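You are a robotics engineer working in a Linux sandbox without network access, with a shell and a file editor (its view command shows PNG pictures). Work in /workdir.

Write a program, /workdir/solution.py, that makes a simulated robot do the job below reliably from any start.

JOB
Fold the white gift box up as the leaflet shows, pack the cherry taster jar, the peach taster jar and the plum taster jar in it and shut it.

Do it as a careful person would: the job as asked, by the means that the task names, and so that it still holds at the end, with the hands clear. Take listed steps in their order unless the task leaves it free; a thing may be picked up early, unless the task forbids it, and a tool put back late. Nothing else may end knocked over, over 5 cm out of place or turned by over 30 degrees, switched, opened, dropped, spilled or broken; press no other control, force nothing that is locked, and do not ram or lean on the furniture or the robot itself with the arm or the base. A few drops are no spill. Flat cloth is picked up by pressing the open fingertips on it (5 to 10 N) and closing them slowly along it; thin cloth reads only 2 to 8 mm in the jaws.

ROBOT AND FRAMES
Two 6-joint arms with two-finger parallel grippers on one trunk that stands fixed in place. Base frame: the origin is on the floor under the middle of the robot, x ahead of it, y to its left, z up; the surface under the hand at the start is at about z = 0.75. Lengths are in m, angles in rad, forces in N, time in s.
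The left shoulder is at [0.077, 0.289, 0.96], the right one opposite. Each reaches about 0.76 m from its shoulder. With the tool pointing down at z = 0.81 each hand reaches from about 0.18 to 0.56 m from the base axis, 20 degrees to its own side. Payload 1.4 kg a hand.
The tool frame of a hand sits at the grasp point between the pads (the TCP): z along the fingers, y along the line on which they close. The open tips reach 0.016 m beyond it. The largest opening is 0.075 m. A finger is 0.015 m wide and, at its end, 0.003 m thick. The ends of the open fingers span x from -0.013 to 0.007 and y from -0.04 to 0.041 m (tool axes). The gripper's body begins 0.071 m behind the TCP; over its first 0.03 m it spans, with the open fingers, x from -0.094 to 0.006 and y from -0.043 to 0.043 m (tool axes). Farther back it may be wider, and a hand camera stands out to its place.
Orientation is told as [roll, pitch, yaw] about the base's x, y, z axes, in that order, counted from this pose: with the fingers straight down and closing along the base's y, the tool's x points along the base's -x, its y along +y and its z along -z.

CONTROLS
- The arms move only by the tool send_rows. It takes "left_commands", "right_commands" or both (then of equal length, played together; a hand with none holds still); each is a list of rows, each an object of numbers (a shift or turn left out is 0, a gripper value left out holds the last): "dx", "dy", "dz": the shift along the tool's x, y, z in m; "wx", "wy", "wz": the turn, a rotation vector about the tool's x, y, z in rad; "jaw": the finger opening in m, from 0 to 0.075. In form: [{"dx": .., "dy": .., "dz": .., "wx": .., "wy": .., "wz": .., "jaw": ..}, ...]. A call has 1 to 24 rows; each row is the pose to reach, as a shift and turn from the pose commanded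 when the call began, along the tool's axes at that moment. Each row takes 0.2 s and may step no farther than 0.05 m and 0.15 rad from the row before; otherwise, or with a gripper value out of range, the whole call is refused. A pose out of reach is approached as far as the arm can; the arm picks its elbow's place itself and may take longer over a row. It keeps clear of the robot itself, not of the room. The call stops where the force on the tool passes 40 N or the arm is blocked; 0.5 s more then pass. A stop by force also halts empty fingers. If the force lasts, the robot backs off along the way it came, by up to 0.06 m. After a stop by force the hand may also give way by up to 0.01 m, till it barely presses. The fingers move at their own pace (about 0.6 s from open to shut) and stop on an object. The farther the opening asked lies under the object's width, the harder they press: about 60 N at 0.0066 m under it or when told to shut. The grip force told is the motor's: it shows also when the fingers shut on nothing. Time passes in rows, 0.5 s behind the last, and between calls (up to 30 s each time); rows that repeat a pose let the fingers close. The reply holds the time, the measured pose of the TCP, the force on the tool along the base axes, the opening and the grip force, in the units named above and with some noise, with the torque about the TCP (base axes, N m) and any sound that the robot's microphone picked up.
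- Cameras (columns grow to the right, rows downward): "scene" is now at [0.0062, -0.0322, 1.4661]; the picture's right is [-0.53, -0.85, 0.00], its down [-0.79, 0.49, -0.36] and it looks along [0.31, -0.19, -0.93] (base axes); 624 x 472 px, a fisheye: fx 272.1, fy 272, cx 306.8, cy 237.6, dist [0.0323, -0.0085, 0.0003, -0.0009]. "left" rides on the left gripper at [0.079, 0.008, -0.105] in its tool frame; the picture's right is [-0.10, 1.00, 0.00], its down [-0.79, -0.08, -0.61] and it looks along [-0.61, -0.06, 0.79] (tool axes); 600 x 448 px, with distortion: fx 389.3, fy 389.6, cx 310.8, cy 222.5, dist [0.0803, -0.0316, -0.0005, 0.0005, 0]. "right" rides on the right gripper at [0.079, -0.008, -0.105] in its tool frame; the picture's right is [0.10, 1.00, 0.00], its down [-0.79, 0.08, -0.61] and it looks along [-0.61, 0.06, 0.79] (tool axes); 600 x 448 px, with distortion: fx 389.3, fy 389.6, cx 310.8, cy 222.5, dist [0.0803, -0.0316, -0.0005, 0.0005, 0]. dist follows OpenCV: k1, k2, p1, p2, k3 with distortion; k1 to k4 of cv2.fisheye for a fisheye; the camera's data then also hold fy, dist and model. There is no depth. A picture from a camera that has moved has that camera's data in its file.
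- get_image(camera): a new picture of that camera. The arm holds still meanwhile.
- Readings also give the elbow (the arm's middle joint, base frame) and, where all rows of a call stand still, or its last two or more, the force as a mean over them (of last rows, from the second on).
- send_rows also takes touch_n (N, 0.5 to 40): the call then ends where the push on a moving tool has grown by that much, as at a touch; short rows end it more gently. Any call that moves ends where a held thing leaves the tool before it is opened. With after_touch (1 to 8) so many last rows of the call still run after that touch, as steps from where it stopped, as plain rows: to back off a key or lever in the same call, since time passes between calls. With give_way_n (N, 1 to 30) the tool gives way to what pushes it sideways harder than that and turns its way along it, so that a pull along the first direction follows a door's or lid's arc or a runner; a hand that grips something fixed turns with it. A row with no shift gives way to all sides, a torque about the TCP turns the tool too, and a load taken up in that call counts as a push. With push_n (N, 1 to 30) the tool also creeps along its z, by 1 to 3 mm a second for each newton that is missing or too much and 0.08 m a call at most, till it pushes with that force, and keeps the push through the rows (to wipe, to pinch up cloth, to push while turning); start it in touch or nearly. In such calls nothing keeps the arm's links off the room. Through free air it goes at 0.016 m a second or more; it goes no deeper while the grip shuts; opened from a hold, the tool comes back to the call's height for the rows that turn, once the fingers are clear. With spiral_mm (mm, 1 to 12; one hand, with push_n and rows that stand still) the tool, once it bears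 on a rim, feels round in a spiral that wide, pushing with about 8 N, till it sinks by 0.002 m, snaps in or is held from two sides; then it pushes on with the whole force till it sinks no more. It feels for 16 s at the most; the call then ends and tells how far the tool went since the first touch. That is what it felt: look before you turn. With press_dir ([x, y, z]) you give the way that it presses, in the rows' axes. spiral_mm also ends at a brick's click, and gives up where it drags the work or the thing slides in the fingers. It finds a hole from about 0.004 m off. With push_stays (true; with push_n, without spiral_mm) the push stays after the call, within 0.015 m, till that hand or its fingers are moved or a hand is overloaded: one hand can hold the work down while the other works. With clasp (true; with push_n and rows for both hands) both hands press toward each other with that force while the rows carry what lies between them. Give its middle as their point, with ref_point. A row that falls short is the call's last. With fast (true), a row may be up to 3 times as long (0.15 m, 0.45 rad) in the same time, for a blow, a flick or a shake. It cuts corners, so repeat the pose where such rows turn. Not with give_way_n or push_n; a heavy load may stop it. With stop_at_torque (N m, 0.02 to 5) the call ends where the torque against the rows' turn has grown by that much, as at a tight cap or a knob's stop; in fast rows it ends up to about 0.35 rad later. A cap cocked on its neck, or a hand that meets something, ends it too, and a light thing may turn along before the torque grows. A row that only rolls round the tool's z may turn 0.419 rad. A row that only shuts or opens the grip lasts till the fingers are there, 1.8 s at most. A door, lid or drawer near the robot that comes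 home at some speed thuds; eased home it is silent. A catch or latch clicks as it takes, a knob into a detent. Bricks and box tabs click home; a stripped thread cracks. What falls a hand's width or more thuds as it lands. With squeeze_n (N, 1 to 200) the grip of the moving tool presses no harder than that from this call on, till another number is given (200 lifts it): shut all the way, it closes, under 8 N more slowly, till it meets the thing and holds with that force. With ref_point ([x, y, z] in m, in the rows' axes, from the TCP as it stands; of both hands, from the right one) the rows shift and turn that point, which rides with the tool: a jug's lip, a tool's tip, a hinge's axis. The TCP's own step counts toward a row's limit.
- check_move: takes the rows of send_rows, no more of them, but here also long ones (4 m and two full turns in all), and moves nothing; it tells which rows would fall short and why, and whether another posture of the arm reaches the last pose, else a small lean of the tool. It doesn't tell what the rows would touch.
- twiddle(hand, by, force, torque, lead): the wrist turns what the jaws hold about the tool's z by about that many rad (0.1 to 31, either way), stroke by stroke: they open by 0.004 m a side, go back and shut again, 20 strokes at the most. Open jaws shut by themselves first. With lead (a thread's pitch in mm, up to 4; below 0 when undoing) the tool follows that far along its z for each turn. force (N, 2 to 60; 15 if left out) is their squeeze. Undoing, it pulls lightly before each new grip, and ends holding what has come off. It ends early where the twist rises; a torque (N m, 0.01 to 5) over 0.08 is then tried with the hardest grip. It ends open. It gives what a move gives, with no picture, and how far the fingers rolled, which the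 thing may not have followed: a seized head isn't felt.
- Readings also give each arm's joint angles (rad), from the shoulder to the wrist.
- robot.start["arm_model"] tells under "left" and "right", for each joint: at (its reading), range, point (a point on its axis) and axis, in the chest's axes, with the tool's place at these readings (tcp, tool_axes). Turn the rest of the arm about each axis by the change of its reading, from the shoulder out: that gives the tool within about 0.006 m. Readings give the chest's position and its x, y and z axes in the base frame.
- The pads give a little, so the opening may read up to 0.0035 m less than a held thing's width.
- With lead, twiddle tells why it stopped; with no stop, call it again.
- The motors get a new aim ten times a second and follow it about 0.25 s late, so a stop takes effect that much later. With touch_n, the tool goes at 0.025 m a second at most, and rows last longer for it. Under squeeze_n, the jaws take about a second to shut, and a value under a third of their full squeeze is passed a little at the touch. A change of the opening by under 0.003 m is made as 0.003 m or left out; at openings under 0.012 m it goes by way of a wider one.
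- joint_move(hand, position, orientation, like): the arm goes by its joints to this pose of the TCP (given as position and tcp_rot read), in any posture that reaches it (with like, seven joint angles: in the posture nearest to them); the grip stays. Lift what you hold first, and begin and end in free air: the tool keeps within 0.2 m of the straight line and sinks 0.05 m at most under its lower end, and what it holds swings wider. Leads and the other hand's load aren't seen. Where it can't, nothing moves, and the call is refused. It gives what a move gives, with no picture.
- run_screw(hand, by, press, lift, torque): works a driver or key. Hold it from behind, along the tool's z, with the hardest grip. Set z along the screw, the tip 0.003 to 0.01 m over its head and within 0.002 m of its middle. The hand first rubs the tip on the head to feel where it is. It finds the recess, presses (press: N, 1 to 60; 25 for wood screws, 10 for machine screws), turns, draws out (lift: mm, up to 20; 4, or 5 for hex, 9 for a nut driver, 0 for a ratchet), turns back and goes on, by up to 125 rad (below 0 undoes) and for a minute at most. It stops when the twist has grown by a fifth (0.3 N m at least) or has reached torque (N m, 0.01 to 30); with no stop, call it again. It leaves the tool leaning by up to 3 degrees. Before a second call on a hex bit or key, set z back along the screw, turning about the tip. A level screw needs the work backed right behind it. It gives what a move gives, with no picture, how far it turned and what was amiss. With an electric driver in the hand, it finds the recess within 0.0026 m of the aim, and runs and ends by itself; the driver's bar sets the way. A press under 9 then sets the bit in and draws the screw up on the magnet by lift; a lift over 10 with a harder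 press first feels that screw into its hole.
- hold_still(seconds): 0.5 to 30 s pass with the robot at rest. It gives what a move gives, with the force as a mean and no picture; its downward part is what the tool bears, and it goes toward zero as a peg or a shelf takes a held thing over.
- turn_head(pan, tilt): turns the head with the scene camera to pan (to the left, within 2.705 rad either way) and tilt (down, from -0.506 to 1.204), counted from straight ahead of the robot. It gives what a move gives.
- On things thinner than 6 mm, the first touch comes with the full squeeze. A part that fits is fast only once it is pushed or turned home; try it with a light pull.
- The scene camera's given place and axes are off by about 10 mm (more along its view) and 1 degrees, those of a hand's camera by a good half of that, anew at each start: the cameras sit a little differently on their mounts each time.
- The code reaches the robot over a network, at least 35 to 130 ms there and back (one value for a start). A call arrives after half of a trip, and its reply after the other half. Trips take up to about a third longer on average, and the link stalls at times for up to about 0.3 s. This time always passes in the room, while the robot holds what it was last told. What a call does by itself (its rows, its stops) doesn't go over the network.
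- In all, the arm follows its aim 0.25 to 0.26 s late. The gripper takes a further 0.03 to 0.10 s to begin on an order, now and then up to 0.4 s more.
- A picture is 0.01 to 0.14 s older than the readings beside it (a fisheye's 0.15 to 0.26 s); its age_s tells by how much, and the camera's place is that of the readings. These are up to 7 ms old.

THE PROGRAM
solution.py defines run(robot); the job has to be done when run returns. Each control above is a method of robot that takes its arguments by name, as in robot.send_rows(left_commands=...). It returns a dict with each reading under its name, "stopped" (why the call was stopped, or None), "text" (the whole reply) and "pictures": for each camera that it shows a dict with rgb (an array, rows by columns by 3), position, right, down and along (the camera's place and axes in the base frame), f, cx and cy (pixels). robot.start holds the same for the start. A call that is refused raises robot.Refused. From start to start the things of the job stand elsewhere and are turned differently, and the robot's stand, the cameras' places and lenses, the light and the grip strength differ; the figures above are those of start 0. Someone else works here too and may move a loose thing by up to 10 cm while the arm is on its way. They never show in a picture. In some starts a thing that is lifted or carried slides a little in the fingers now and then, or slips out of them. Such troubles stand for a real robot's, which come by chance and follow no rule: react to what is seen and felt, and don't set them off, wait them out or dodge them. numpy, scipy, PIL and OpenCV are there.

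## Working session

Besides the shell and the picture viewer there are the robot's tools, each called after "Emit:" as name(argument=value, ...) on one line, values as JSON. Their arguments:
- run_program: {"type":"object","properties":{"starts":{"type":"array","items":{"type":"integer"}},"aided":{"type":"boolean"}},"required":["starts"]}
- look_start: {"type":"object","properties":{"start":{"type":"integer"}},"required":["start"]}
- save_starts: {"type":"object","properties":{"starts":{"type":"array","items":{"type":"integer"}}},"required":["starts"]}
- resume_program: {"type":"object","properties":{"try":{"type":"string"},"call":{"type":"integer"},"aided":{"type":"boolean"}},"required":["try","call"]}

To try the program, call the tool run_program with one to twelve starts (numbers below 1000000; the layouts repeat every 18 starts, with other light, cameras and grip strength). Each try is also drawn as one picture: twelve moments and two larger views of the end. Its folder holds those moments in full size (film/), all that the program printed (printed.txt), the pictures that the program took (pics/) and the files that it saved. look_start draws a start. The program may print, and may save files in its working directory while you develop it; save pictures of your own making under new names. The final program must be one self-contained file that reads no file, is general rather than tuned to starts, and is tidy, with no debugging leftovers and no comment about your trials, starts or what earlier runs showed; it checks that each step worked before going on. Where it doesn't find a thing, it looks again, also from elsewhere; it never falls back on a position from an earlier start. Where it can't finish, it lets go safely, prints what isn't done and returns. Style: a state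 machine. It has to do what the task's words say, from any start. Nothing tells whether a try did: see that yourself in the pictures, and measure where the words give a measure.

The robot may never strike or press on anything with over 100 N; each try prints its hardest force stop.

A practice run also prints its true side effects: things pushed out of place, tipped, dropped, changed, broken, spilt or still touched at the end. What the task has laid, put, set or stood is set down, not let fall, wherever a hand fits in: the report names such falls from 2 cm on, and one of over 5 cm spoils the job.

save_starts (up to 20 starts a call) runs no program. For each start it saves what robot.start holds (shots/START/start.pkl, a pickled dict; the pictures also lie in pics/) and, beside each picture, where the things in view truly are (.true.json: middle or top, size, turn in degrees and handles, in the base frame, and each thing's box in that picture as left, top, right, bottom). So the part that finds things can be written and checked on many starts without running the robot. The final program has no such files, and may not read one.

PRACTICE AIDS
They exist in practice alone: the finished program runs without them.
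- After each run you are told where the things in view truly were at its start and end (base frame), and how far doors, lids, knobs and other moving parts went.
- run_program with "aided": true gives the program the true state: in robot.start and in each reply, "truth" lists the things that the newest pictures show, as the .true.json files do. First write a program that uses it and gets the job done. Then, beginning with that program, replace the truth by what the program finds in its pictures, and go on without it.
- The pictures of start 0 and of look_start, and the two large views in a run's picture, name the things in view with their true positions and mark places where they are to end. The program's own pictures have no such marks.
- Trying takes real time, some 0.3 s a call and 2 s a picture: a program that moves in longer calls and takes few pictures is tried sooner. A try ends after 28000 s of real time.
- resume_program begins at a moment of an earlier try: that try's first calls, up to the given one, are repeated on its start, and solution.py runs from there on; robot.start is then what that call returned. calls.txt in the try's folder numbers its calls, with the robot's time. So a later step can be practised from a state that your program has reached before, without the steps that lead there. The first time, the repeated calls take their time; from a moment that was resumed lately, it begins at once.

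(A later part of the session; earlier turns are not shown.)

```bash
cd /workdir && W=170 python3 tools/log.py 088 150 1020 1420 -v | head -120
```

```text
1023 jar cherry 1.46 [ .334 -.268  .754] true [[.336, -.274, .773]]
1023 do Ferry r .16 -.94 .04 .02 -.01 .40 .03 -2.18
1027    . r 280,113,18 F 0,0,-2 g74 ft0/2 | F=90 B=90 lT=84 lI=95 rO=90 rT=82 rI=97 (405 20 y-125 t0)
1030    . r 280,113,17 F 0,0,-1 g41 ft0/2 | F=90 B=90 lT=84 lI=95 rO=90 rT=82 rI=97 (405 20 y-125 t0)
1032    . r 282,111,63 F 0,0,2 g41 ft0/1 | F=90 B=90 lT=84 lI=95 rO=90 rT=82 rI=97 (405 20 y-125 t0)
1032 -- PLAN n453
1032 P cherry: r 4 .76 cpu 0
1032 -- PLACE_JAR n453 cherry
1038 do Ferry r .16 3.91 .04 .02 -.81 .40 .03 -2.18
1041    . r 1,-5,64 F 0,0,-1 g41 ft0/0 | F=90 B=90 lfe=90 lbe=89 lO=90 lT=84 lI=95 rO=90 rT=82 rI=97 (405 20 y-125 t0)
1046    . r 2,-4,21 F 0,0,0 g41 ft0/2 | F=90 B=90 lfe=90 lbe=89 lO=90 lT=84 lI=95 rO=90 rT=82 rI=97 (405 20 y-125 t0)
1047    . r 2,-4,21 F 0,0,0 g41 ft1/0 | F=90 B=90 lfe=90 lbe=89 lO=90 lT=84 lI=95 rO=90 rT=82 rI=97 (405 20 y-125 t0)
1048    . r 2,-5,16 F 0,0,-2 g41 ft0/1 | F=90 B=90 lfe=90 lbe=89 lO=90 lT=84 lI=95 rO=90 rT=82 rI=97 (405 20 y-125 t0)
1050    . r 2,-4,17 F 0,0,0 g52 ft0/1 | F=90 B=90 lfe=90 lbe=89 lO=90 lT=84 lI=95 rO=90 rT=82 rI=97 (405 20 y-125 t0)
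1052    . r 0,-4,84 F 0,0,1 g52 ft1/1 | F=90 B=90 lO=90 lT=84 lI=95 rO=90 rT=82 rI=97 (405 20 y-125 t0)
1052 jar cherry 1.13 [.397 .029 .753] true [[.4, .02, .772]]
1052 -- PLAN n467
1052 P peach: r 6 .72 cpu 1
1052 -- PICK_JAR n467 peach
1062 jar peach .83 [ .367 -.269  .754] true [[.363, -.272, .773]]
1062 -- PLAN n470
1062 P peach: r 6 .72 cpu 1
1062 -- PICK_JAR n470 peach
1067 jar peach .82 [ .34  -.259  .754] true [[.344, -.264, .773]]
1067 -- PLAN n472
1067 P peach: r 6 .72 cpu 1
1067 -- PICK_JAR n472 peach
1072 jar peach .90 [ .342 -.259  .754] true [[.344, -.264, .773]]
1072 do Ferry r .27 -1.36 .04 .02 -.81 .40 .03 -2.18
1079    . r 270,115,17 F 0,0,-1 g74 ft0/1 | F=90 B=90 lT=84 lI=95 rO=90 rT=82 rI=97 (405 20 y-125 t0)
1082    . r 270,115,17 F 0,0,-1 g41 ft0/2 | F=90 B=90 lT=84 lI=95 rO=90 rT=82 rI=97 (405 20 y-125 t0)
1083    . r 270,113,64 F 0,0,1 g41 ft1/1 | F=90 B=90 lT=84 lI=95 rO=90 rT=82 rI=97 (405 20 y-125 t0)
1083 -- PLAN n480
1083 P peach: r 4 .72 cpu 0
1083 -- PLACE_JAR n480 peach
1090 do Ferry r .27 2.74 .04 .02 -.60 .40 .03 -2.18
1093    . r -50,-5,64 F 0,0,-1 g42 ft1/1 | F=90 B=90 lfe=90 lbe=89 lO=90 lT=84 lI=95 rT=82 (405 20 y-125 t0)
1098    . r -50,-4,29 F -3,1,-10 g42 ft0/9 | F=90 B=90 lfe=90 lbe=89 lO=90 lT=84 lI=95 rT=82 rI=97 (405 20 y-125 t0)
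1105    . r -30,-7,89 F 0,0,1 g42 ft1/12 | F=90 B=90 lfe=90 lbe=89 lO=90 lT=84 lI=95 rT=82 (405 20 y-125 t0)
place_jar: right hand meets something
1105 -- RECOVER n495
1110 -- INSPECT n496
1110 L.87 F=90 B=90 rfe=90 rbe=89 rO=89 rT=86 rI=94 lfe=89 lbe=90 lO=89 lT=86 lI=94 (.401 .028 y-124) E-4,8 
1113 L.84  (.400 .027 y-125) E-5,7 
1113 -- PLAN n500
1113 P peach: r 5 .71 cpu 0
1113 -- PLACE_JAR n500 peach
1124 do Ferry r .27 -1.70 .04 .01 -.17 .40 .03 -2.17
1127    . r -52,-5,64 F 0,0,-1 g42 ft1/2 | F=90 B=90 lfe=90 lbe=89 lO=90 lT=84 lI=95 rT=82 rI=97 (405 20 y-125 t0)
1132    . r -53,-4,29 F -3,1,-9 g41 ft2/9 | F=90 B=90 lfe=90 lbe=89 lO=90 lT=84 lI=95 rO=90 rT=82 rI=97 (405 20 y-125 t0)
1140    . r -31,-6,87 F 0,0,2 g41 ft1/11 | F=90 B=90 lfe=90 lbe=89 lO=90 lT=84 lI=95 rT=82 rI=97 (405 20 y-125 t0)
place_jar: right hand meets something
1140 -- RECOVER n517
1145 -- INSPECT n518
1145 L.89  (.401 .028 y-124) E-4,8 
1149 L.83  (.401 .027 y-125) E-4,7 
1149 -- PLAN n522
1149 P peach: r 7 .54 cpu 0
1149 -- PLACE_JAR n522 peach
1160 do Ferry r .27 .53 .03 .02 -.40 .40 .03 -2.17
1165    . r -55,-4,63 F 0,0,1 g41 ft1/2 | F=90 B=90 lfe=90 lbe=89 lO=90 lT=84 lI=95 rT=82 rI=97 (405 20 y-125 t0)
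1170    . r -57,-4,29 F -2,1,-6 g41 ft1/6 | F=90 B=90 lfe=90 lbe=89 lO=90 lT=84 lI=95 rO=90 rT=82 rI=97 (405 20 y-125 t0)
1178    . r -32,-6,88 F 0,0,2 g41 ft1/7 | F=90 B=90 lfe=90 lbe=89 lO=90 lT=84 lI=95 rT=82 rI=97 (405 20 y-125 t0)
place_jar: right hand meets something
1178 -- RECOVER n540
1183 -- INSPECT n541
1183 L.88  (.401 .028 y-124) E-4,8 
1186 L.88  (.401 .027 y-124) E-4,7 
1186 -- PLAN n545
1186 P peach: r 13 .70 cpu 3 -> (.40 .09 41)
1186 -- RESEAT n545
1196 do Pinch l 140 -26 2.67 .35 .40 .03 -2.17
1199    . l 90,-21,34 F 0,0,-1 g26 ft3/1 | F=90 B=90 lfe=90 lT=84 lI=95 rfe=90 rO=90 rT=82 rI=97 (405 20 y-125 t0)
1201    . l 90,-20,35 F 0,0,-1 g9 ft1/1 | F=90 B=90 lfe=90 lT=84 lI=95 rfe=90 rO=90 rT=82 rI=98 (405 19 y-125 t0)
1203    . l 38,55,35 F 0,0,0 g9 ft5/0 | F=90 B=90 lfe=90 lT=84 lI=95 rfe=90 rO=90 rT=82 rI=98 (406 45 y-63 t0)
1205    . l 38,56,36 F 0,0,-1 g26 ft2/1 | F=90 B=90 lfe=90 lT=84 lI=95 rfe=90 rO=90 rT=82 rI=98 (406 45 y-63 t0)
1206    . l 63,41,87 F 0,0,1 g26 ft1/1 | F=90 B=90 lfe=90 lT=84 rfe=90 rO=90 rT=82 rI=98 (406 45 y-63 t0)
1206 -- INSPECT n553
1206 L.95  (.402 .052 y-63) E-4,7 
1210 L.82  (.403 .054 y-63) E-3,9 
1210 -- PLAN n557
1210 P peach: r 10 .70 cpu 0 -> (.40 .09 39)
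1210 -- RESEAT n557
1217 do Pinch l -28 -91 1.57 .04 .40 .05 -1.10
1219    . l -28,-49,30 F 0,0,-2 g26 ft0/0 | F=90 B=90 lfe=90 lbe=89 lO=90 lT=84 lI=95 rfe=90 rT=82 rI=98 (406 45 y-63 t0)
1221    . l -28,-50,29 F 0,0,0 g2 ft1/0 | F=90 B=90 lfe=90 lbe=89 lO=90 lT=84 lI=95 rfe=90 rT=82 rI=98 (409 47 y-63 t0)
1225    . l 30,-2,28 F 0,0,-1 g2 ft9/1 | F=90 B=90 lfe=90 lbe=89 lO=90 lT=84 lI=95 rfe=90 rT=82 rI=98 (410 76 y38 t0)
1226    . l 29,-1,28 F 0,0,-1 g26 ft2/0 | F=90 B=90 lfe=90 lbe=89 lO=90 lT=84 lI=95 rfe=90 rT=82 rI=98 (410 76 y38 t0)
1228    . l 27,-3,87 F 0,0,1 g26 ft8/1 | F=90 B=90 lfe=90 lbe=89 lO=90 lT=84 lI=95 rT=82 (410 76 y38 t0)
1228 -- INSPECT n565
1228 L.84  (.406 .084 y39) E-4,8 
1232 L.87  (.405 .083 y38) E-5,7 
1232 -- PLAN n569
1232 P peach: r 3 .74 cpu 0
1232 -- PLACE_JAR n569 peach
1242 do Ferry r .27 1.30 -.04 .01 .38 .41 .08 .67
1243    . r -57,-4,66 F 1,0,-1 g41 ft1/0 | F=90 B=90 lO=90 lT=84 lI=95 rfe=90 rO=90 rT=82 rI=98 (410 76 y38 t0)
1248    . r -57,-4,28 F 3,0,-10 g41 ft1/9 | F=90 B=90 lO=90 lT=84 lI=95 rfe=90 rbe=90 rO=90 rT=82 rI=98 (410 76 y38 t0)
1253    . r -40,-3,27 F 4,0,-17 g41 ft1/16 | F=90 B=90 lO=90 lT=84 lI=95 rfe=90 rbe=90 rO=90 rT=82 rI=98 (410 76 y38 t0)
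1255    . r -41,-3,26 F 4,0,-21 g41 ft1/20 | F=90 B=90 lO=90 lT=84 lI=95 rfe=90 rbe=90 rO=90 rT=82 rI=98 (410 76 y38 t0)
1257    . r -45,-4,2 F 2,0,-9 g52 ft2/9 | F=90 B=90 lO=90 lT=84 lI=95 rfe=90 rbe=89 rO=90 rT=82 rI=98 (410 75 y39 t0)
1258    . r -51,-6,41 F 0,0,1 g52 ft1/1 | F=90 B=90 lO=90 lT=84 lI=95 rfe=90 rbe=89 rO=90 rT=82 rI=98 (410 75 y39 t0)
1258 jar peach .00 [.323 .002 .753] true [[.376, .045, .772]]
1258 -- SEEK_JAR n586 peach
seek_jar: no free way for right arm
1258 -- RECOVER n586
1265 -- INSPECT n588
1265 L.85  (.406 .083 y39) E-4,8 
1273 L.77  (.405 .082 y39) E-5,7 
1273 -- PLAN n594
1273 P peach: l 3 .79 cpu 5 -> (.39 .12 37)
1273 -- RESEAT n594
1286 do Pinch l 32 -89 1.57 -.69 .41 .08 .69
1288    . l 33,-53,28 F 0,0,-1 g26 ft1/0 | F=90 B=90 lfe=90 lT=84 lI=95 rfe=90 rbe=89 rO=90 rT=82 rI=98 (410 75 y39 t0)
1291    . l 34,-52,24 F 0,0,0 g2 ft2/0 | F=90 B=90 lfe=89 lT=84 lI=95 rfe=90 rbe=90 rO=90 rT=82 rI=98 (410 74 y39 t0)
1292    . l 31,-50,24 F 0,1,0 g2 ft4/1 | F=91 B=90 lfe=90 lT=84 lI=95 rfe=90 rbe=90 rO=90 rT=82 rI=98 (408 75 y39 t0)
1293    . l 28,-47,23 F 0,0,1 g26 ft1/0 | F=91 B=90 lfe=90 lT=84 lI=95 rfe=90 rbe=90 rO=90 rT=82 rI=98 (408 75 y39 t0)
1295    . l 27,-44,83 F 0,0,2 g26 ft3/0 | F=91 B=90 lT=84 rfe=90 rbe=90 rO=90 rT=82 rI=98 (408 75 y39 t0)
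1295 -- INSPECT n603
1295 L.83  (.403 .083 y40) E-5,8 Exception ignored on flushing sys.stdout:
BrokenPipeError: [Errno 32] Broken pipe
```

```bash
cd /workdir && cat src/main.py
```

```text
# ---------------------------------------------------------------- the job, step by step

class Step:
    """A piece of folding: when it is due, how it is done, the angles that it should leave, and seats that suit both arms.

    Its seat has to suit the jobs ahead as well, and a step that latches a tab should end with a click.
    """

    def __init__(self, title, due, job, outcome, seats, tries=5, ahead=lambda box: [], latches=False):
        self.title, self.due, self.job, self.outcome, self.seats = title, due, job, outcome, seats
        self.tries, self.ahead, self.latches = tries, ahead, latches


def side_wall(side, angles):
    return dict(zip([(name, side) for name in ("outer", "top", "inner")], angles))


def latched(side):
    """The angles that a latched side wall holds."""
    return {**side_wall(side, (90, 86, 94)), ("front ear", side): 89.5, ("back ear", side): 89.5, "front": 90, "back": 90}


def rolled(box, side):
    return box["outer", side] > 78 and box["top", side] + box["inner", side] > 155


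def eared(box):
    return max(box[name, side] for name in ("front ear", "back ear") for side in (1, -1)) > 40


SIDES = {1: "right", -1: "left"}
PANS = 0.15, 0.15, 0.4, -0.1, 0.15
WORKSPACE = vec(0.43, -0.03, 0)
SLOTS = np.array([0, -44, 44]) * MM
# Where in their reach (x, y, yaw in degrees) the two arms have most room for each kind of work.
FRONT_SEATS = [(0.40, 0.11, 20), (0.39, 0.12, -150)]
BACK_SEATS = [(0.39, 0.05, 25), (0.40, 0.14, -155)]
EAR_SEATS = [(0.385, 0.11, -88)]
ROLL_SEATS = {1: [(0.37, 0.09, -74)], -1: [(0.40, -0.02, -86)]}
LID_SEATS = [(0.395, 0.0, -86), (0.39, 0.05, -122)]
JAR_SEATS = [(0.40, 0.03, -128), (0.40, 0.05, -55)]


def ear_step(wall, side):
    ear = (wall + " ear", side)
    return Step("fold the %s %s in" % (SIDES[side], ear[0]), lambda box: box[ear] < 76 and not rolled(box, side),
                lambda box: ear_job(box, wall, side), {ear: 88}, EAR_SEATS)


def tilt_step(side):
    return Step("raise the %s side wall" % SIDES[side], lambda box: box["outer", side] < 14,
                lambda box: tilt_job(box, side), {("outer", side): 21}, EAR_SEATS)


def roll_step(side):
    return Step("roll the %s side wall over" % SIDES[side], lambda box: not rolled(box, side),
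                lambda box: roll_job(box, side), latched(side), ROLL_SEATS[side], tries=8, latches=True)


def wing_step(side):
    return Step("fold the %s wing" % SIDES[side], lambda box: box["lid"] < 40 and box["wing", side] < 52,
                lambda box: wing_job(box, side), {("wing", side): 67}, LID_SEATS)


def crimp_step(side):
    return Step("crease the %s wing" % SIDES[side], lambda box: box["lid"] < 40 and box["wing", side] < 84,
                lambda box: crimp_wing_job(box, side), {("wing", side): 88}, LID_SEATS)


FOLDING = [
    Step("lift the floor off the table", lambda box: box["front"] < 14 and box["back"] < 5, pry_job, {"back": 8}, FRONT_SEATS,
         tries=7, ahead=lambda box: [raise_front_job(pried(box))]),
    Step("raise the front wall", lambda box: box["front"] < 14, raise_front_job, {"front": 25}, FRONT_SEATS, tries=6),
    Step("raise the back wall", lambda box: box["back"] < 35, raise_back_job, {"back": 48}, BACK_SEATS),
    Step("crease the front wall", lambda box: box["front"] < (60 if eared(box) else 80), crease_front_job,
         {"front": 95, ("front ear", 1): -40, ("front ear", -1): -40}, FRONT_SEATS),
    Step("crease the back wall", lambda box: box["back"] < (55 if eared(box) else 76), crease_back_job,
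         {"back": 85, ("back ear", 1): -7, ("back ear", -1): -7}, [(0.45, 0.11, -14), (0.49, 0.06, -155)]),
    *[ear_step(wall, side) for side in SIDES for wall in ("front", "back")],
    *map(tilt_step, SIDES), *map(roll_step, SIDES)]

SHUTTING = [
    *map(wing_step, SIDES),
    Step("fold the tuck", lambda box: box["lid"] < 40 and box["tuck"] < 28, tuck_job, {"tuck": 39}, LID_SEATS),
    Step("crease the tuck", lambda box: box["lid"] < 40 and box["tuck"] < 58, crimp_tuck_job, {"tuck": 70}, LID_SEATS),
    *map(crimp_step, SIDES),
    Step("shut the lid", lambda box: box["lid"] < 85, shut_job,
         {"lid": 90, "tuck": 89, ("wing", 1): 89, ("wing", -1): 89}, LID_SEATS)]


class State(Enum):
    SURVEY = auto()
    CALIBRATE = auto()
    INSPECT = auto()
    PLAN = auto()
    RESEAT = auto()
    FOLD = auto()
    SEEK_JAR = auto()
    PICK_JAR = auto()
    PLACE_JAR = auto()
    RECOVER = auto()
    FINISH = auto()
    END = auto()


class Packer(Cell):
    """The state machine: each state is a method that does one thing and names the next state."""

    def __init__(self, robot):
        super().__init__(robot)
        self.calibrated, self.packed, self.clicked, self.counts = False, {}, set(), Counter()
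        self.step = self.choice = self.pickup = None
        self.loose, self.others, self.goals = [], [], {}

    def run(self, state=State.SURVEY):
        while state is not State.END:
            state = self.advance(state)
        left = self.left()
        print("Not done: " + "; ".join(left) if left else "The box is folded, packed and shut.")

    def advance(self, state):
        """Carry out one state; trouble leads to recovery, and trouble that keeps coming to the finish."""
        try:
            return getattr(self, "on_" + state.name.lower())()
        except (Trouble, self.rig.robot.Refused) as trouble:
            print("%s: %s" % (state.name.lower(), trouble))
            if state is State.FINISH:
                return State.END
            return State.FINISH if self.worn_out(str(trouble), 6) or self.worn_out("troubles", 25) else State.RECOVER

    def due(self, steps):
        """Those of some steps that are still to do; a tab that wasn't heard to click is pressed a few more times."""
        unheard = lambda step: step.latches and step not in self.clicked and self.counts[step] < 4
        untried = lambda step: step in SHUTTING and not self.counts[step]
        return [step for step in steps if step.due(self.box) or unheard(step) or untried(step)]

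    def left(self):
        """What is still to do."""
        titles = lambda steps: [step.title for step in self.due(steps)]
        return titles(FOLDING) + ["pack the %s jar" % name for name in LIDS if name not in self.packed] + titles(SHUTTING)

    def worn_out(self, what, most):
        """Count one more attempt at something; tells whether that was one too many."""
        self.counts[what] += 1
        return self.counts[what] > most

    def disturbed(self, shapes):
        """Whether some pictures speak against the box's known place; after two alarms in a row the close looks are trusted."""
        if stays(shapes, self.box) or self.worn_out("alarms", 2):
            del self.counts["alarms"]
        return "alarms" in self.counts

    def on_survey(self):
        """Find the things on the table; if that keeps failing, the head looks from other pans."""
        self.rig.scene_error = np.zeros(6)
        if self.worn_out("surveys", len(PANS)):
            return State.FINISH
        self.rig.take(self.rig.robot.turn_head(pan=PANS[self.counts["surveys"] - 1], tilt=1.2))
        self.box = Box(self.survey_table())
        return State.CALIBRATE

    def on_calibrate(self):
        """Calibrate on the flat blank, and find the other things again with the corrected scene camera."""
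        self.calibrate()
        self.survey_table()
        self.calibrated = True
        return State.PLAN

    def spreads(self, box, wide):
        """How far each crease may be from what is expected of it."""
        spread = {p.name: 18 if wide else 8 if abs(box[p.name]) > 3 else 2.5 for p in PANELS[1:]}
        spread["lid"] = max(spread["lid"], 6 * (box["back"] > 30))
        for step in self.clicked:
            spread.update(dict.fromkeys(step.outcome, 1.5))
        spread.update(dict.fromkeys(self.loose, 55))
        return np.r_[1e-3, list(spread.values())] * DEG

    def overlook(self, expected, spread):
        """The box as the scene camera shows it, if need be with the arms out of the way; else as it is expected."""
        for anywhere in (False, True):
            if anywhere:
                self.park(*self.upper_first())
            result = locate(self.shapes([]), expected, spread, self.others, anywhere)
            if result.share > 0.45 and result.found.sum() > 25:
                return result.box
        return expected

    def on_inspect(self):
        """Look at the box, from the head and then from new places with the hands, until the pictures agree on its state."""
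        expected, lost = self.box.folded({name: angle for step in self.clicked for name, angle in step.outcome.items()}), True
        for attempt in range(6):
            spread = self.spreads(expected, attempt > 2 or self.counts[self.step] > 1)
            if lost:
                self.box = self.overlook(expected, spread)
            shapes = self.glance(self.loose, [self.box] + self.others[:1])
            result = locate(shapes, expected.at(self.box.T), spread, self.others + [self.box], attempt > 1)
            lost = result.share < 0.45
            if not lost:
                self.box = result.box
            if result.share > 0.6 - 0.03 * attempt and (attempt > 1 or all(map(result.shows, self.loose[:1]))):
                for shape in shapes:
                    shape.teach(self.box)
                self.loose, self.others = [], []
                return State.PLAN
        raise Trouble("the box can't be made out")

    def delivery(self):
        """A free place on the box's floor for the next jar, clear of wings and tuck, and how far aside of it to lower it."""
        taken = np.array([foot[0] for foot in self.packed.values()] + [1.0])
        x = next((x for x in SLOTS if abs(taken - x).min() > 25 * MM), SLOTS[-1])
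        neighbour = taken[abs(taken - x).argmin()]
        clearance = (50 + 3 * self.counts["drops", self.wanted]) * MM - abs(x - neighbour)
        return vec(x, -4 * MM, CARD), np.sign(x - neighbour) * np.clip(clearance, 0, 14 * MM)

    def way_to(self, motions, seats, picky=False):
        """The best plan for some motions: where the box is or, if that is poor, on a seat that is much better."""
        job = Job(self, *motions)
        here = job.best()
        if not seats or here.good and not picky:
            return here
        far = job.best([(x, y, yaw * DEG) for x, y, yaw in seats], np.array([0.08, 0.1, 0.45]))
        if far.room < 0.3:
            far = cheapest(far, job.best([(0.4, 0.12, yaw) for yaw in (-2.4, -0.8, 0.8, 2.4)], np.array([0.14, 0.18, 0.9])))
        here = cheapest(here, job.brought_here(far))
        cheaper = far.cost + 3 < 0.7 * here.cost and far.room > min(here.room, 0.4)
        roomier = far.good and not here.good and far.room > here.room + 0.12
        return far if roomier or cheaper and (picky or not here.good) else here

    def on_plan(self):
        """Find the next piece of work and a way to do it, where the box is or on a better seat.

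        The last two tries at a step are made on another seat.
        """
        self.wanted, self.step = None, next(iter(self.due(FOLDING + SHUTTING)), None)
        if self.step not in FOLDING and len(self.packed) < len(LIDS):
            self.wanted = next(name for name in LIDS if name not in self.packed)
            title, seats, picky = "pack the %s jar" % self.wanted, JAR_SEATS, False
            if any(arm.laden for arm in self.arms):
                jobs, state = [[Ferry(self.box, None, *self.delivery(), (self.pickup.x[0],) * 2)]], State.PLACE_JAR
            else:
                jobs, state = [[Ferry(self.box, self.jars[self.wanted], *self.delivery())]], State.PICK_JAR
        elif self.step:
            title, seats, picky, state = self.step.title, self.step.seats, self.counts[self.step] > 1, State.FOLD
            if self.counts[self.step] == self.step.tries - 2 and not self.worn_out(("changes", title), 1):
                self.barred, self.goals = [self.box.seat()], {}
            look_ahead = self.counts["moves", title] < 5 and not self.counts[self.step]
            jobs = (self.step.ahead(self.box) if look_ahead else []) + [self.step.job(self.box)]
        else:
            return State.FINISH
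        for motions in jobs:
            self.choice = self.way_to(motions, self.goals.get(title, seats) if self.counts["moves", title] < 9 else [], picky)
            if apart(self.choice.seat, self.box.seat()) > MM:
                self.goals[title] = [place_of(self.choice.seat) / [1, 1, DEG]]
                self.counts["moves", title] += 1
                return State.RESEAT
        self.barred = []
        if self.choice.room < 0:
            self.goals, self.counts["moves", title] = {}, 0
            raise Trouble("no way to " + title)
        return state

    def on_reseat(self):
        """Move the box toward the seat that the next piece of work needs; a seat that it can't reach is barred."""
        self.wanted = None
        choice = self.plan_move(self.choice.seat)
        if choice is None:
            self.barred, self.goals = self.barred + [self.choice.seat], {}
            return State.PLAN
        if not self.disturbed(self.shapes([self.approach(choice)])):
            self.perform(choice)
        return State.INSPECT

    def on_fold(self):
        """Play the planned step, unless the box has been moved meanwhile."""
        step, before, clicks = self.step, self.box, self.rig.clicks
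        if self.disturbed(self.shapes([self.approach(self.choice)])):
            return State.INSPECT
        if self.worn_out(step, step.tries):
            return State.FINISH
        self.clicked.discard(step)
        self.loose, self.others = list(step.outcome), [before] + part_way(before, step.outcome)
        try:
            self.perform(self.choice)
        finally:
            self.box = before.folded(step.outcome)
            if step.latches and self.rig.clicks > clicks:
                self.clicked.add(step)
                self.loose, self.others = [], []
        return State.INSPECT

    def see_jar(self, sight, around, span):
        """Whether a picture shows the wanted jar near a place; then its foot is noted."""
        score, foot = find_jar(sight, self.wanted, self.level_at(around), span)
        if score > 0.18:
            self.jars[self.wanted] = find_jar(sight, self.wanted, self.level_at(foot), 0.04)[1]
        return score > 0.18

    def in_box(self):
        """Count the wanted jar as packed if it was last seen standing in the box."""
        foot = apply(inv(self.box.seat()), self.jars[self.wanted])
        if (abs(foot[:2]) < [0.075, 0.04]).all():
            self.packed[self.wanted] = foot
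            del self.jars[self.wanted]
        return self.wanted in self.packed

    def on_seek_jar(self):
        """Look for the wanted jar all over the table, and then from close by at the likely places."""
        if self.worn_out(("searches", self.wanted), 6):
            return State.FINISH
        self.park(*self.upper_first())
        last, sight = self.jars[self.wanted], self.rig.sight()
        if not self.see_jar(sight, last, 0.14):
            self.see_jar(sight, WORKSPACE, 0.36)
        for place in (self.jars[self.wanted], self.box.T[:3, 3], last, (last + self.box.T[:3, 3]) / 2):
            arm = self.arms[int(place[1] < 0.1)]
            q = self.clear_postures(arm, place + 0.02 * RANDOM.normal(size=(4000, 3)), (0.25, 0.33))
            if len(q):
                self.travel(arm, min(q, key=lambda q: (arm.tool_at(q) @ arm.mount)[2, 2]), keep_other=False)
                if self.see_jar(self.rig.sight(arm), place, 0.14):
                    self.in_box()
                    return State.INSPECT
        return State.SEEK_JAR

    def on_pick_jar(self):
        """Look at the jar from just above it, take it and check the grip."""
        choice, planned = self.choice, self.jars[self.wanted]
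        arm = self.approach(choice)
        if not self.see_jar(self.rig.sight(arm), planned, 0.06):
            return State.SEEK_JAR
        if self.worn_out(("picks", self.wanted), 8):
            return State.FINISH
        if norm(self.jars[self.wanted] - planned) > 15 * MM:
            return State.PLAN
        self.pickup = Choice(Job(self, Ferry(self.box, self.jars[self.wanted], None)), choice.arms, choice.x, choice.cost)
        self.perform(self.pickup)
        arm.laden = holds_jar(arm)
        return State.PLAN if arm.laden else State.SEEK_JAR

    def on_place_jar(self):
        """Check the grip and the box's place, stand the jar in the box and look whether it is there."""
        arm, slot = self.approach(self.choice), apply(self.box.seat(), self.delivery()[0])
        arm.laden = holds_jar(arm)
        if not arm.laden:
            return State.SEEK_JAR
        if self.disturbed(self.shapes([arm])):
            return State.INSPECT
        self.counts["drops", self.wanted] += 1
        self.perform(self.choice)
        arm.laden, self.jars[self.wanted] = False, slot
        return State.PLAN if self.see_jar(self.rig.sight(arm), slot, 0.05) and self.in_box() else State.SEEK_JAR

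    def on_recover(self):
        """Get the hands out of whatever went wrong, and look again."""
        for arm in self.upper_first():
            arm.laden = arm.laden and holds_jar(arm)
            try:
                self.park(arm)
            except Trouble:
                self.back_out(arm, arm.jaw)
        return State.INSPECT if self.calibrated else State.SURVEY

    def on_finish(self):
        """Put back a jar that is still held, and take the hands away."""
        for arm in self.arms:
            if arm.laden:
                keys = Job(self, Ferry(self.box, self.jars[self.wanted], None)).keys(np.r_[self.pickup.x[:-3], 0, 0, 0])[0][::-1]
                q = arm.solve(on_table(0, 0, 0) @ np.array([key.T for key in keys]))[0]
                self.travel(arm, q[0], keep_other=False)
                for goal, key in zip(q[1:], keys[1:]):
                    self.rig.move(arm, goal, key.jaw, speed=0.05, rest=4)
                arm.laden = False
        self.park(*self.upper_first())
        return State.END


def holds_jar(arm):
    return 33 * MM < arm.gap < 48 * MM


def part_way(box, outcome):
    """States in which a step may leave a side flap that it didn't get home."""
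    sides = [name[1] for name in outcome if name[0] == "inner"]
    curls = [(0, 0), (15, 15), (28, 38), (41, 63), (60, 70), (95, 65)]
    return [box.folded(side_wall(side, (outer, *curl))) for side in sides for outer in range(10, 91, 10) for curl in curls]


def run(robot):
    Packer(robot).run()
```

```bash
cd /workdir && grep -n "class Ferry" -A48 src/motions.py; cat src/rig.py
```

```text
311:class Ferry(Motion):
312-    """The fingers take a standing jar from its sides and stand it on the box's floor; either half may be left out.
313-
314-    The jar is lowered a little aside of its place, clear of its neighbour, and then moved up to it.
315-    """
316-    HOLD_AT, PAD = 27 * MM, vec(-3, 0, 3) * MM
317-
318-    def __init__(self, box, source, target, aside=0, lean=(0, 0.6)):
319-        self.box, self.source, self.target = box.flat().folded({"lid": min(box["lid"], -5)}), source, target
320-        self.laden, self.aside = source is None, aside
321-        self.bounds = [lean, ROLL, (-0.15, 0.15), (0, 0.14), (-1, 1)]
322-
323-    def keys(self, lean, first, last, tip, flip):
324-        def grasp(foot, roll, tip=0):
325-            R = turn(vec(tip, 0, 0)) @ turn(vec(0, 0, roll))
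326-            return placed(R @ tool_turn(lean, 0, 0), foot + rotate(R, self.HOLD_AT * EZ), self.PAD)
327-
328-        keys, held = [], 2 * JAR_RADIUS
329-        holding = lambda T, *force, **pace: Key(WORK, T, 0, self.box, *force, gap=held, **pace)
330-        if self.source is not None:
331-            T = grasp(self.source, first)
332-            keys += [Key(WORK, raised(T, 50 * MM), WIDE, self.box), Key(WORK, T, WIDE, self.box, speed=0.08, rest=1, exact=True),
333-                     holding(T, rest=6, squeeze_n=40), holding(raised(T, 50 * MM), speed=0.08)]
334-            for key in keys:
335-                key.fixed = True
336-        if self.target is not None:
337-            T = grasp(self.target, last + np.pi * (flip < 0), tip)
338-            beside = shifted(T, self.aside * EX)
339-            keys += [holding(raised(beside, 80 * MM)), holding(raised(beside, 48 * MM), speed=0.08, rest=1, exact=True),
340-                     holding(raised(beside, 6 * MM), speed=0.04, rest=1, exact=True),
341-                     holding(raised(T, 4 * MM), speed=0.03, rest=1, exact=True),
342-                     holding(T, -2.5 * EZ, speed=0.03, rest=2), Key(WORK, T, held + 10 * MM, self.box, speed=0.03, rest=3),
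343-                     Key(WORK, raised(T, 70 * MM), held + 10 * MM, self.box, speed=0.08)]
344-        return keys
345-
346-    def flaws(self, lean, first, last, tip, flip):
347-        return [2 * lean, 8 * last, 10 * tip]
348-
349-
350-class Crimp(Motion):
351-    """One finger pushes a half-folded flap of the lid over, the other passes behind the lid, and the two squeeze the crease."""
352-    # The lid's lean and the flap's angle; the finger's lever; the spare opening; the push.
353-    TUCK_WAY = [(13, 72, 39, 33, 4), (17, 98, 39, 18, 4.5), (17, 118, 37, 0, 5)]
354-    WING_WAY = [(7, 88, 27, 25, 3.5), (7, 108, 26, 10, 5), (7, 125, 26, 0, 5), (7, 143, 27, -1, 3)]
355-
356-    def __init__(self, box, flap, most=None):
357-        self.box, self.flap = box.flat(), flap
358-        self.panel, self.side = PANELS[INDEX[flap]], flap != "tuck" and flap[1]
359-        self.way = (self.WING_WAY + [(7, most, 28, -1.5, 1.5)] if self.side else self.TUCK_WAY)[int(box[flap] > 75):]


# ---------------------------------------------------------------- the robot

class Rig:
    """Moves the arms along paths of true joint angles, and takes pictures."""

    def __init__(self, robot):
        self.robot = robot
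        self.arms = [Arm(robot.start, side) for side in ("left", "right")]
        self.scene_error = np.zeros(6)
        self.reply, self.clicks = robot.start, 0

    def other(self, arm):
        return self.arms[arm is self.arms[0]]

    def take(self, reply):
        self.reply = reply
        self.clicks += "click" in reply["text"]
        for arm in self.arms:
            arm.read(reply)
        return reply

    def rows(self, ways, speed):
        """For each arm the aims of its joints and its opening in every row, along straight lines between given ones."""
        ways = {arm: np.vstack([arm.aims, way]) for arm, way in ways.items()}
        stops = np.arange(len(next(iter(ways.values()))))
        along = lambda way, t: np.stack([np.interp(t, stops, k) for k in way.T], -1)
        t, steps = np.linspace(0, stops[-1], 16 * stops[-1] + 1), []
        for arm, way in ways.items():
            fine = along(way, t)
            T = arm.chain.forward(fine[:, :6])[0]
            steps += [norm(np.diff(T[:, :3, 3], axis=0)) / (0.2 * speed),
                      norm(rotvec(T[1:, :3, :3] @ np.swapaxes(T[:-1, :3, :3], 1, 2))) / min(0.13, 1.2 * speed),
                      np.abs(np.diff(fine[:, :6], axis=0)).max(1) / 0.16, np.abs(np.diff(fine[:, 6])) / 0.02]
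        count = np.r_[0, np.cumsum(np.max(steps, 0) + 1e-6)]
        t = np.interp(np.linspace(0, count[-1], int(count[-1]) + 2)[1:], count, t)
        return {arm: along(way, t) for arm, way in ways.items()}

    def send(self, paths, options):
        """One call's worth of rows; gives how many were done before a stop or one that fell short, else None."""
        commands, poses = {}, {}
        for arm, path in paths.items():
            poses[arm] = np.array([arm.aim, *arm.chain.forward(path[:24, :6])[0]])
            commands[arm.side + "_commands"] = rows = []
            for D, jaw in zip(inv(arm.aim) @ poses[arm][1:], path[:, 6]):
                rows.append(dict(zip(("dx", "dy", "dz", "wx", "wy", "wz"), map(float, np.r_[D[:3, 3], rotvec(D[:3, :3])]))))
                if abs(jaw - arm.jaw) > 4 * MM or (jaw == path[-1, 6] and jaw != arm.jaw):
                    rows[-1]["jaw"] = arm.jaw = float(np.clip(jaw, 0, WIDE))
            arm.aim = poses[arm][-1]
        reply = self.take(self.robot.send_rows(**commands, **options))
        if reply["stopped"]:
            row = re.search(r"stopped in row (\d+)", reply["text"])
            done = int(row[1]) - 1 if row else len(rows) - 1
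            for arm in self.arms:
                arm.aim = arm.reading
            for arm, path in paths.items():
                arm.jaw = path[done, 6]
            return done
        short = re.search(r"out of reach.*?row (\d+).*?short by ([\d.]+) m and ([\d.]+) rad", reply["text"])
        if short:
            for arm in paths:
                last, missed = poses[arm][int(short[1]) - 1:][:2]
                step = difference(missed, last)
                lost = (float(short[2]) + 0.1 * float(short[3])) / (norm(step[3:]) + 0.1 * norm(step[:3]) + 1e-9)
                arm.aim, arm.astray = nudged(last, max(1 - lost, 0) * step), True
            return int(short[1]) - 1

    def follow(self, ways, speed, rest=0, persist=0, **options):
        """Play aims of the joints; so many times go on although something slid out from between the fingers."""
        idle = {arm: arm.aims[None] for arm in self.arms if arm not in ways}
        paths = {arm: np.vstack([path] + [path[-1]] * rest) for arm, path in self.rows(ways, speed).items()}
        for first in range(0, len(next(iter(paths.values()))), 24):
            done = self.send({arm: path[first:] for arm, path in paths.items()}, options)
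            if done is not None:
                slid = "left the tool" in str(self.reply["stopped"])
                if slid and idle:
                    self.send(self.rows(idle, speed), {})
                rest_of_way = {arm: path[first + done:] for arm, path in paths.items()}
                return bool(slid and persist) and self.follow(rest_of_way, speed, rest, persist - 1, **options)
        return True

    def move_together(self, motions, speed=0.18, dwell=0, exact=False, **options):
        """Take arms through true joint angles, leaning on the soft joints so that the fingertips exert given loads."""
        ways = {arm: np.c_[qs - arm.bend(qs) + arm.give(qs, loads) + arm.trim, np.broadcast_to(jaws, len(qs))]
                for arm, (qs, jaws, loads) in motions.items()}
        done = self.follow(ways, speed, **options)
        if done and dwell:
            self.take(self.robot.hold_still(seconds=dwell))
        for arm in motions if done and exact else ():
            self.home_in(arm, motions[arm][0][-1])
        return done

    def home_in(self, arm, q):
        """Add to an arm's aims what friction keeps its joints short of some angles."""
        miss = lambda: norm(apply(arm.tool_at(q), TIP) - apply(arm.tool, TIP))
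        for _ in range(3):
            if 1.5 * MM < miss() < 14 * MM:
                arm.trim = arm.trim + q - arm.q
                self.move(arm, q, rest=1)
        if miss() > 8 * MM:
            raise Trouble("the %s hand meets something" % arm.side)

    def settle(self, arm):
        """In free air, tell an arm its pose anew if a row has fallen short."""
        if arm.astray:
            T, angles = arm.reading, self.reply[arm.side + "_joint angles"]
            turned = Rotation.from_matrix(T[:3, :3] @ DOWN).as_euler("xyz")
            try:
                self.take(self.robot.joint_move(hand=arm.side, position=T[:3, 3].tolist(), orientation=turned.tolist(),
                                                like=list(angles)))
                arm.aim, arm.astray = T, False
            except self.robot.Refused:
                pass

    def move(self, arm, qs, jaws=None, **options):
        return self.move_together({arm: (np.atleast_2d(qs), arm.jaw if jaws is None else jaws, np.zeros(6))}, **options)

    def sight(self, arm=None):
        """A picture from a hand's camera, or from the scene camera, with the camera's true pose."""
        name = arm.side if arm else "scene"
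        view = View(self.robot.get_image(camera=name)["pictures"][name])
        T = arm.camera(view.T) if arm else nudged(view.T, self.scene_error)
        return Sight(view, T, np.vstack([np.c_[balls(a, a.q, a.gap), RADII] for a in self.arms]))
```

```bash
cd /workdir && ls runs/088_start150 | head -30; ls runs/088_start150/pics | sed -n 1,400p | awk -F_ '$1>=480 && $1<=600' | grep png | tr '\n' ' '; cat tools/common.py; sed -n 1,60p src/geo.py
```

```text
calls.txt
cp100.pkl
cp1001.pkl
cp1009.pkl
cp1022.pkl
cp1036.pkl
cp1051.pkl
cp1061.pkl
cp1074.pkl
cp1096.pkl
cp1111.pkl
cp1126.pkl
cp1139.pkl
cp1152.pkl
cp116.pkl
cp1160.pkl
cp1173.pkl
cp1187.pkl
cp1202.pkl
cp1217.pkl
cp1230.pkl
cp1242.pkl
cp1256.pkl
cp1271.pkl
cp134.pkl
cp152.pkl
cp169.pkl
cp184.pkl
cp202.pkl
cp217.pkl
import sys,pickle,json,glob,os
for _f in ('kin','cam','geo','track','look','find','plan','rig','step','motions','jobs','cal','cell','main','dbg'): exec(open(f'/workdir/src/{_f}.py').read())
np.set_printoptions(precision=3,suppress=True,linewidth=200)
def start(s): return pickle.load(open(f'/workdir/shots/{s}/start.pkl','rb'))
from PIL import Image
def loadpic(f):
    d=json.load(open(f.replace('.png','.json'))); d['rgb']=np.array(Image.open(f).convert('RGB')); return View(d)
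def save(img,f='view/a.png'): Image.fromarray(img).save('/workdir/'+f)
def tile(ims,cols=3,scale=1):
    h=max(i.shape[0] for i in ims); w=max(i.shape[1] for i in ims); cols=min(cols,len(ims))
    M=np.zeros((h*((len(ims)+cols-1)//cols),w*cols,3),np.uint8)
    for i,im in enumerate(ims): M[h*(i//cols):h*(i//cols)+im.shape[0],w*(i%cols):w*(i%cols)+im.shape[1]]=im
    return M if scale==1 else cv2.resize(M,None,fx=scale,fy=scale,interpolation=cv2.INTER_AREA if scale<1 else cv2.INTER_CUBIC)
def overlay(v,box,T,im=None,col=(0,255,0),text=''):
    im=v.rgb.copy() if im is None else im
    k,X=visible_edges(box,v,T)[:2]
    if len(k):
        for p in v.project(X,T): cv2.circle(im,(int(round(p[0]*4)),int(round(p[1]*4))),4,col,-1,cv2.LINE_AA,2)
    cv2.putText(im,text,(3,14),0,0.5,(255,255,0),1)
    return im
exec(open('/workdir/tools/fake.py').read())
def cell_from(f,cls=None):
    d=pickle.load(open(f,'rb')); fk=Fake(0)
    for k,v in zip(('left','right'),d['arms']): fk.T[k]=v[3]; fk.gap[k]=v[4]
    return restore(fk,d,cls)
def load_sight(d,T,hidden):
    v=View.__new__(View); v.__dict__.update(d); s=Sight(v,T,np.zeros((0,4))); s.hidden=hidden.astype(np.float32); return s
def load_look(f):
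    d=pickle.load(open(f,'rb')); sights=[]
    for v,T,h in d['sights']:
        v=dict(v,rgb=cv2.imdecode(v['rgb'],1)); sights.append(load_sight(v,T,np.frombuffer(zlib.decompress(h),bool).reshape(v['rgb'].shape[:2])))
    run=os.path.dirname(f); n=int(re.findall(r'\d+',os.path.basename(f))[0])
    cps=sorted(glob.glob(run+'/cp*.pkl'),key=lambda g:abs(int(re.findall(r'\d+',os.path.basename(g))[0])-n))
    d['cell']=cell_from(cps[0]); d['sights']=sights; d['expected']=Box(*d['expected']); TRUE.clear(); TRUE.update(d['true']); d['truth']=true_box()
    return d
def numbered(pat): return sorted(glob.glob(pat),key=lambda g:(os.path.dirname(g),int(re.findall(r'\d+',os.path.basename(g))[0])))
def pic_file(run,st,call):
    d=f'/workdir/runs/{run}_start{st}'; calls=[int(l.split()[0]) for l in open(d+'/calls.txt') if 'get_image' in l]
    fs=[f for f in numbered(d+'/pics/*.png')][3:]
    return fs[calls.index(call)]
def rgb_of(f): return np.array(Image.open(f).convert('RGB'))


# ---------------------------------------------------------------- the box

CARD = 3 * MM
CREASE = 1.9  # N m to be asked for per metre of crease


class Panel:
    """One panel of the flat blank: its outline, and the crease that joins it to its parent."""

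    def __init__(self, name, parent, pivot, out, outline, creases):
        self.name, self.parent = name, parent
        self.kind = name if isinstance(name, str) else name[0]
        self.pivot = np.r_[np.array(pivot) * MM, CARD / 2]
        self.out = np.r_[out, 0.0]
        self.axis = np.cross(self.out, EZ)
        self.outline = np.array(outline, float) * MM
        self.creases = creases
        self.moment = CREASE * np.ptp(self.outline @ self.axis[:2])
        hull = cv2.convexHull(self.outline.astype(np.float32))[:, 0]
        along = np.roll(hull, -1, 0) - hull
        self.normals = unit(np.c_[along[:, 1], -along[:, 0]]).astype(np.float32)
        self.offsets = (self.normals * hull).sum(1)

    def beyond(self, pts):
        """How far points (3 by n) of the flat frame lie outside the outline."""
        return (self.normals @ pts[:2] - self.offsets[:, None]).max(0)


def make_panels():
    """The mailer's blank; x runs along the front wall, y toward the lid, sizes in millimetres."""
    def both(half):
        return half + [(-x, y) for x, y in half[::-1]]

    def flip(outline, sx, sy=1):
        return [(sx * x, sy * y) for x, y in outline]

    ear = [(90.5, 54.3), (133, 54.3), (137.2, 58.5), (137.2, 94.4), (112.3, 108.7), (90.5, 110.3)]
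    wing = [(82.5, 114.5), (90, 116), (99, 119.5), (108, 125.3), (117, 133.5), (125, 143.5), (133.7, 156.5),
            (133.7, 186.8), (82.5, 205)]
    inner = [(160.8, -48.7), (219.8, -45.7), (219.8, -9), (222.8, -9), (222.8, 9), (219.8, 9), (219.8, 45.7), (160.8, 48.7)]
    notch = [(90.5, -51.5), (90.5, -112.4), (10.5, -112.4), (7.4, -105), (0.1, -101.9)]
    tuck = [(77.4, 211.4), (77.4, 245.5), (74.6, 256), (66.9, 263.7), (56.4, 266.5)]
    panels = [Panel("floor", None, (0, 0), (1, 0), both([(93.3, -51.5), (93.3, 51.5)]), (0, 1, 2, 3)),
              Panel("front", "floor", (0, -51.5), (0, -1), both(notch), (0, 8, 9)),
              Panel("back", "floor", (0, 51.5), (0, 1), both([(90.5, 51.5), (90.5, 112.4)]), (0, 1, 2, 3)),
              Panel("lid", "back", (0, 112.4), (0, 1), both([(82.5, 112.4), (82.5, 211.4)]), (0, 1, 2, 3)),
              Panel("tuck", "lid", (0, 211.4), (0, 1), both(tuck), (9,))]
    for s in (1, -1):
        out = (s, 0)
        panels += [
            Panel(("front ear", s), "front", (89.6 * s, 0), out, flip(ear, s, -1), (5,)),
            Panel(("back ear", s), "back", (89.6 * s, 0), out, flip(ear, s), (5,)),
            Panel(("wing", s), "lid", (81.6 * s, 0), out, flip(wing, s), (8,)),
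            Panel(("outer", s), "floor", (93.3 * s, 0), out,
                  flip([(93.3, -52.8), (154.3, -52.8), (154.3, 52.8), (93.3, 52.8)], s), (1, 3)),
            Panel(("top", s), ("outer", s), (154.3 * s, 0), out,
                  flip([(154.3, -49), (160.8, -49), (160.8, 49), (154.3, 49)], s), (1, 3)),
            Panel(("inner", s), ("top", s), (160.8 * s, 0), out, flip(inner, s), (7,))]
```

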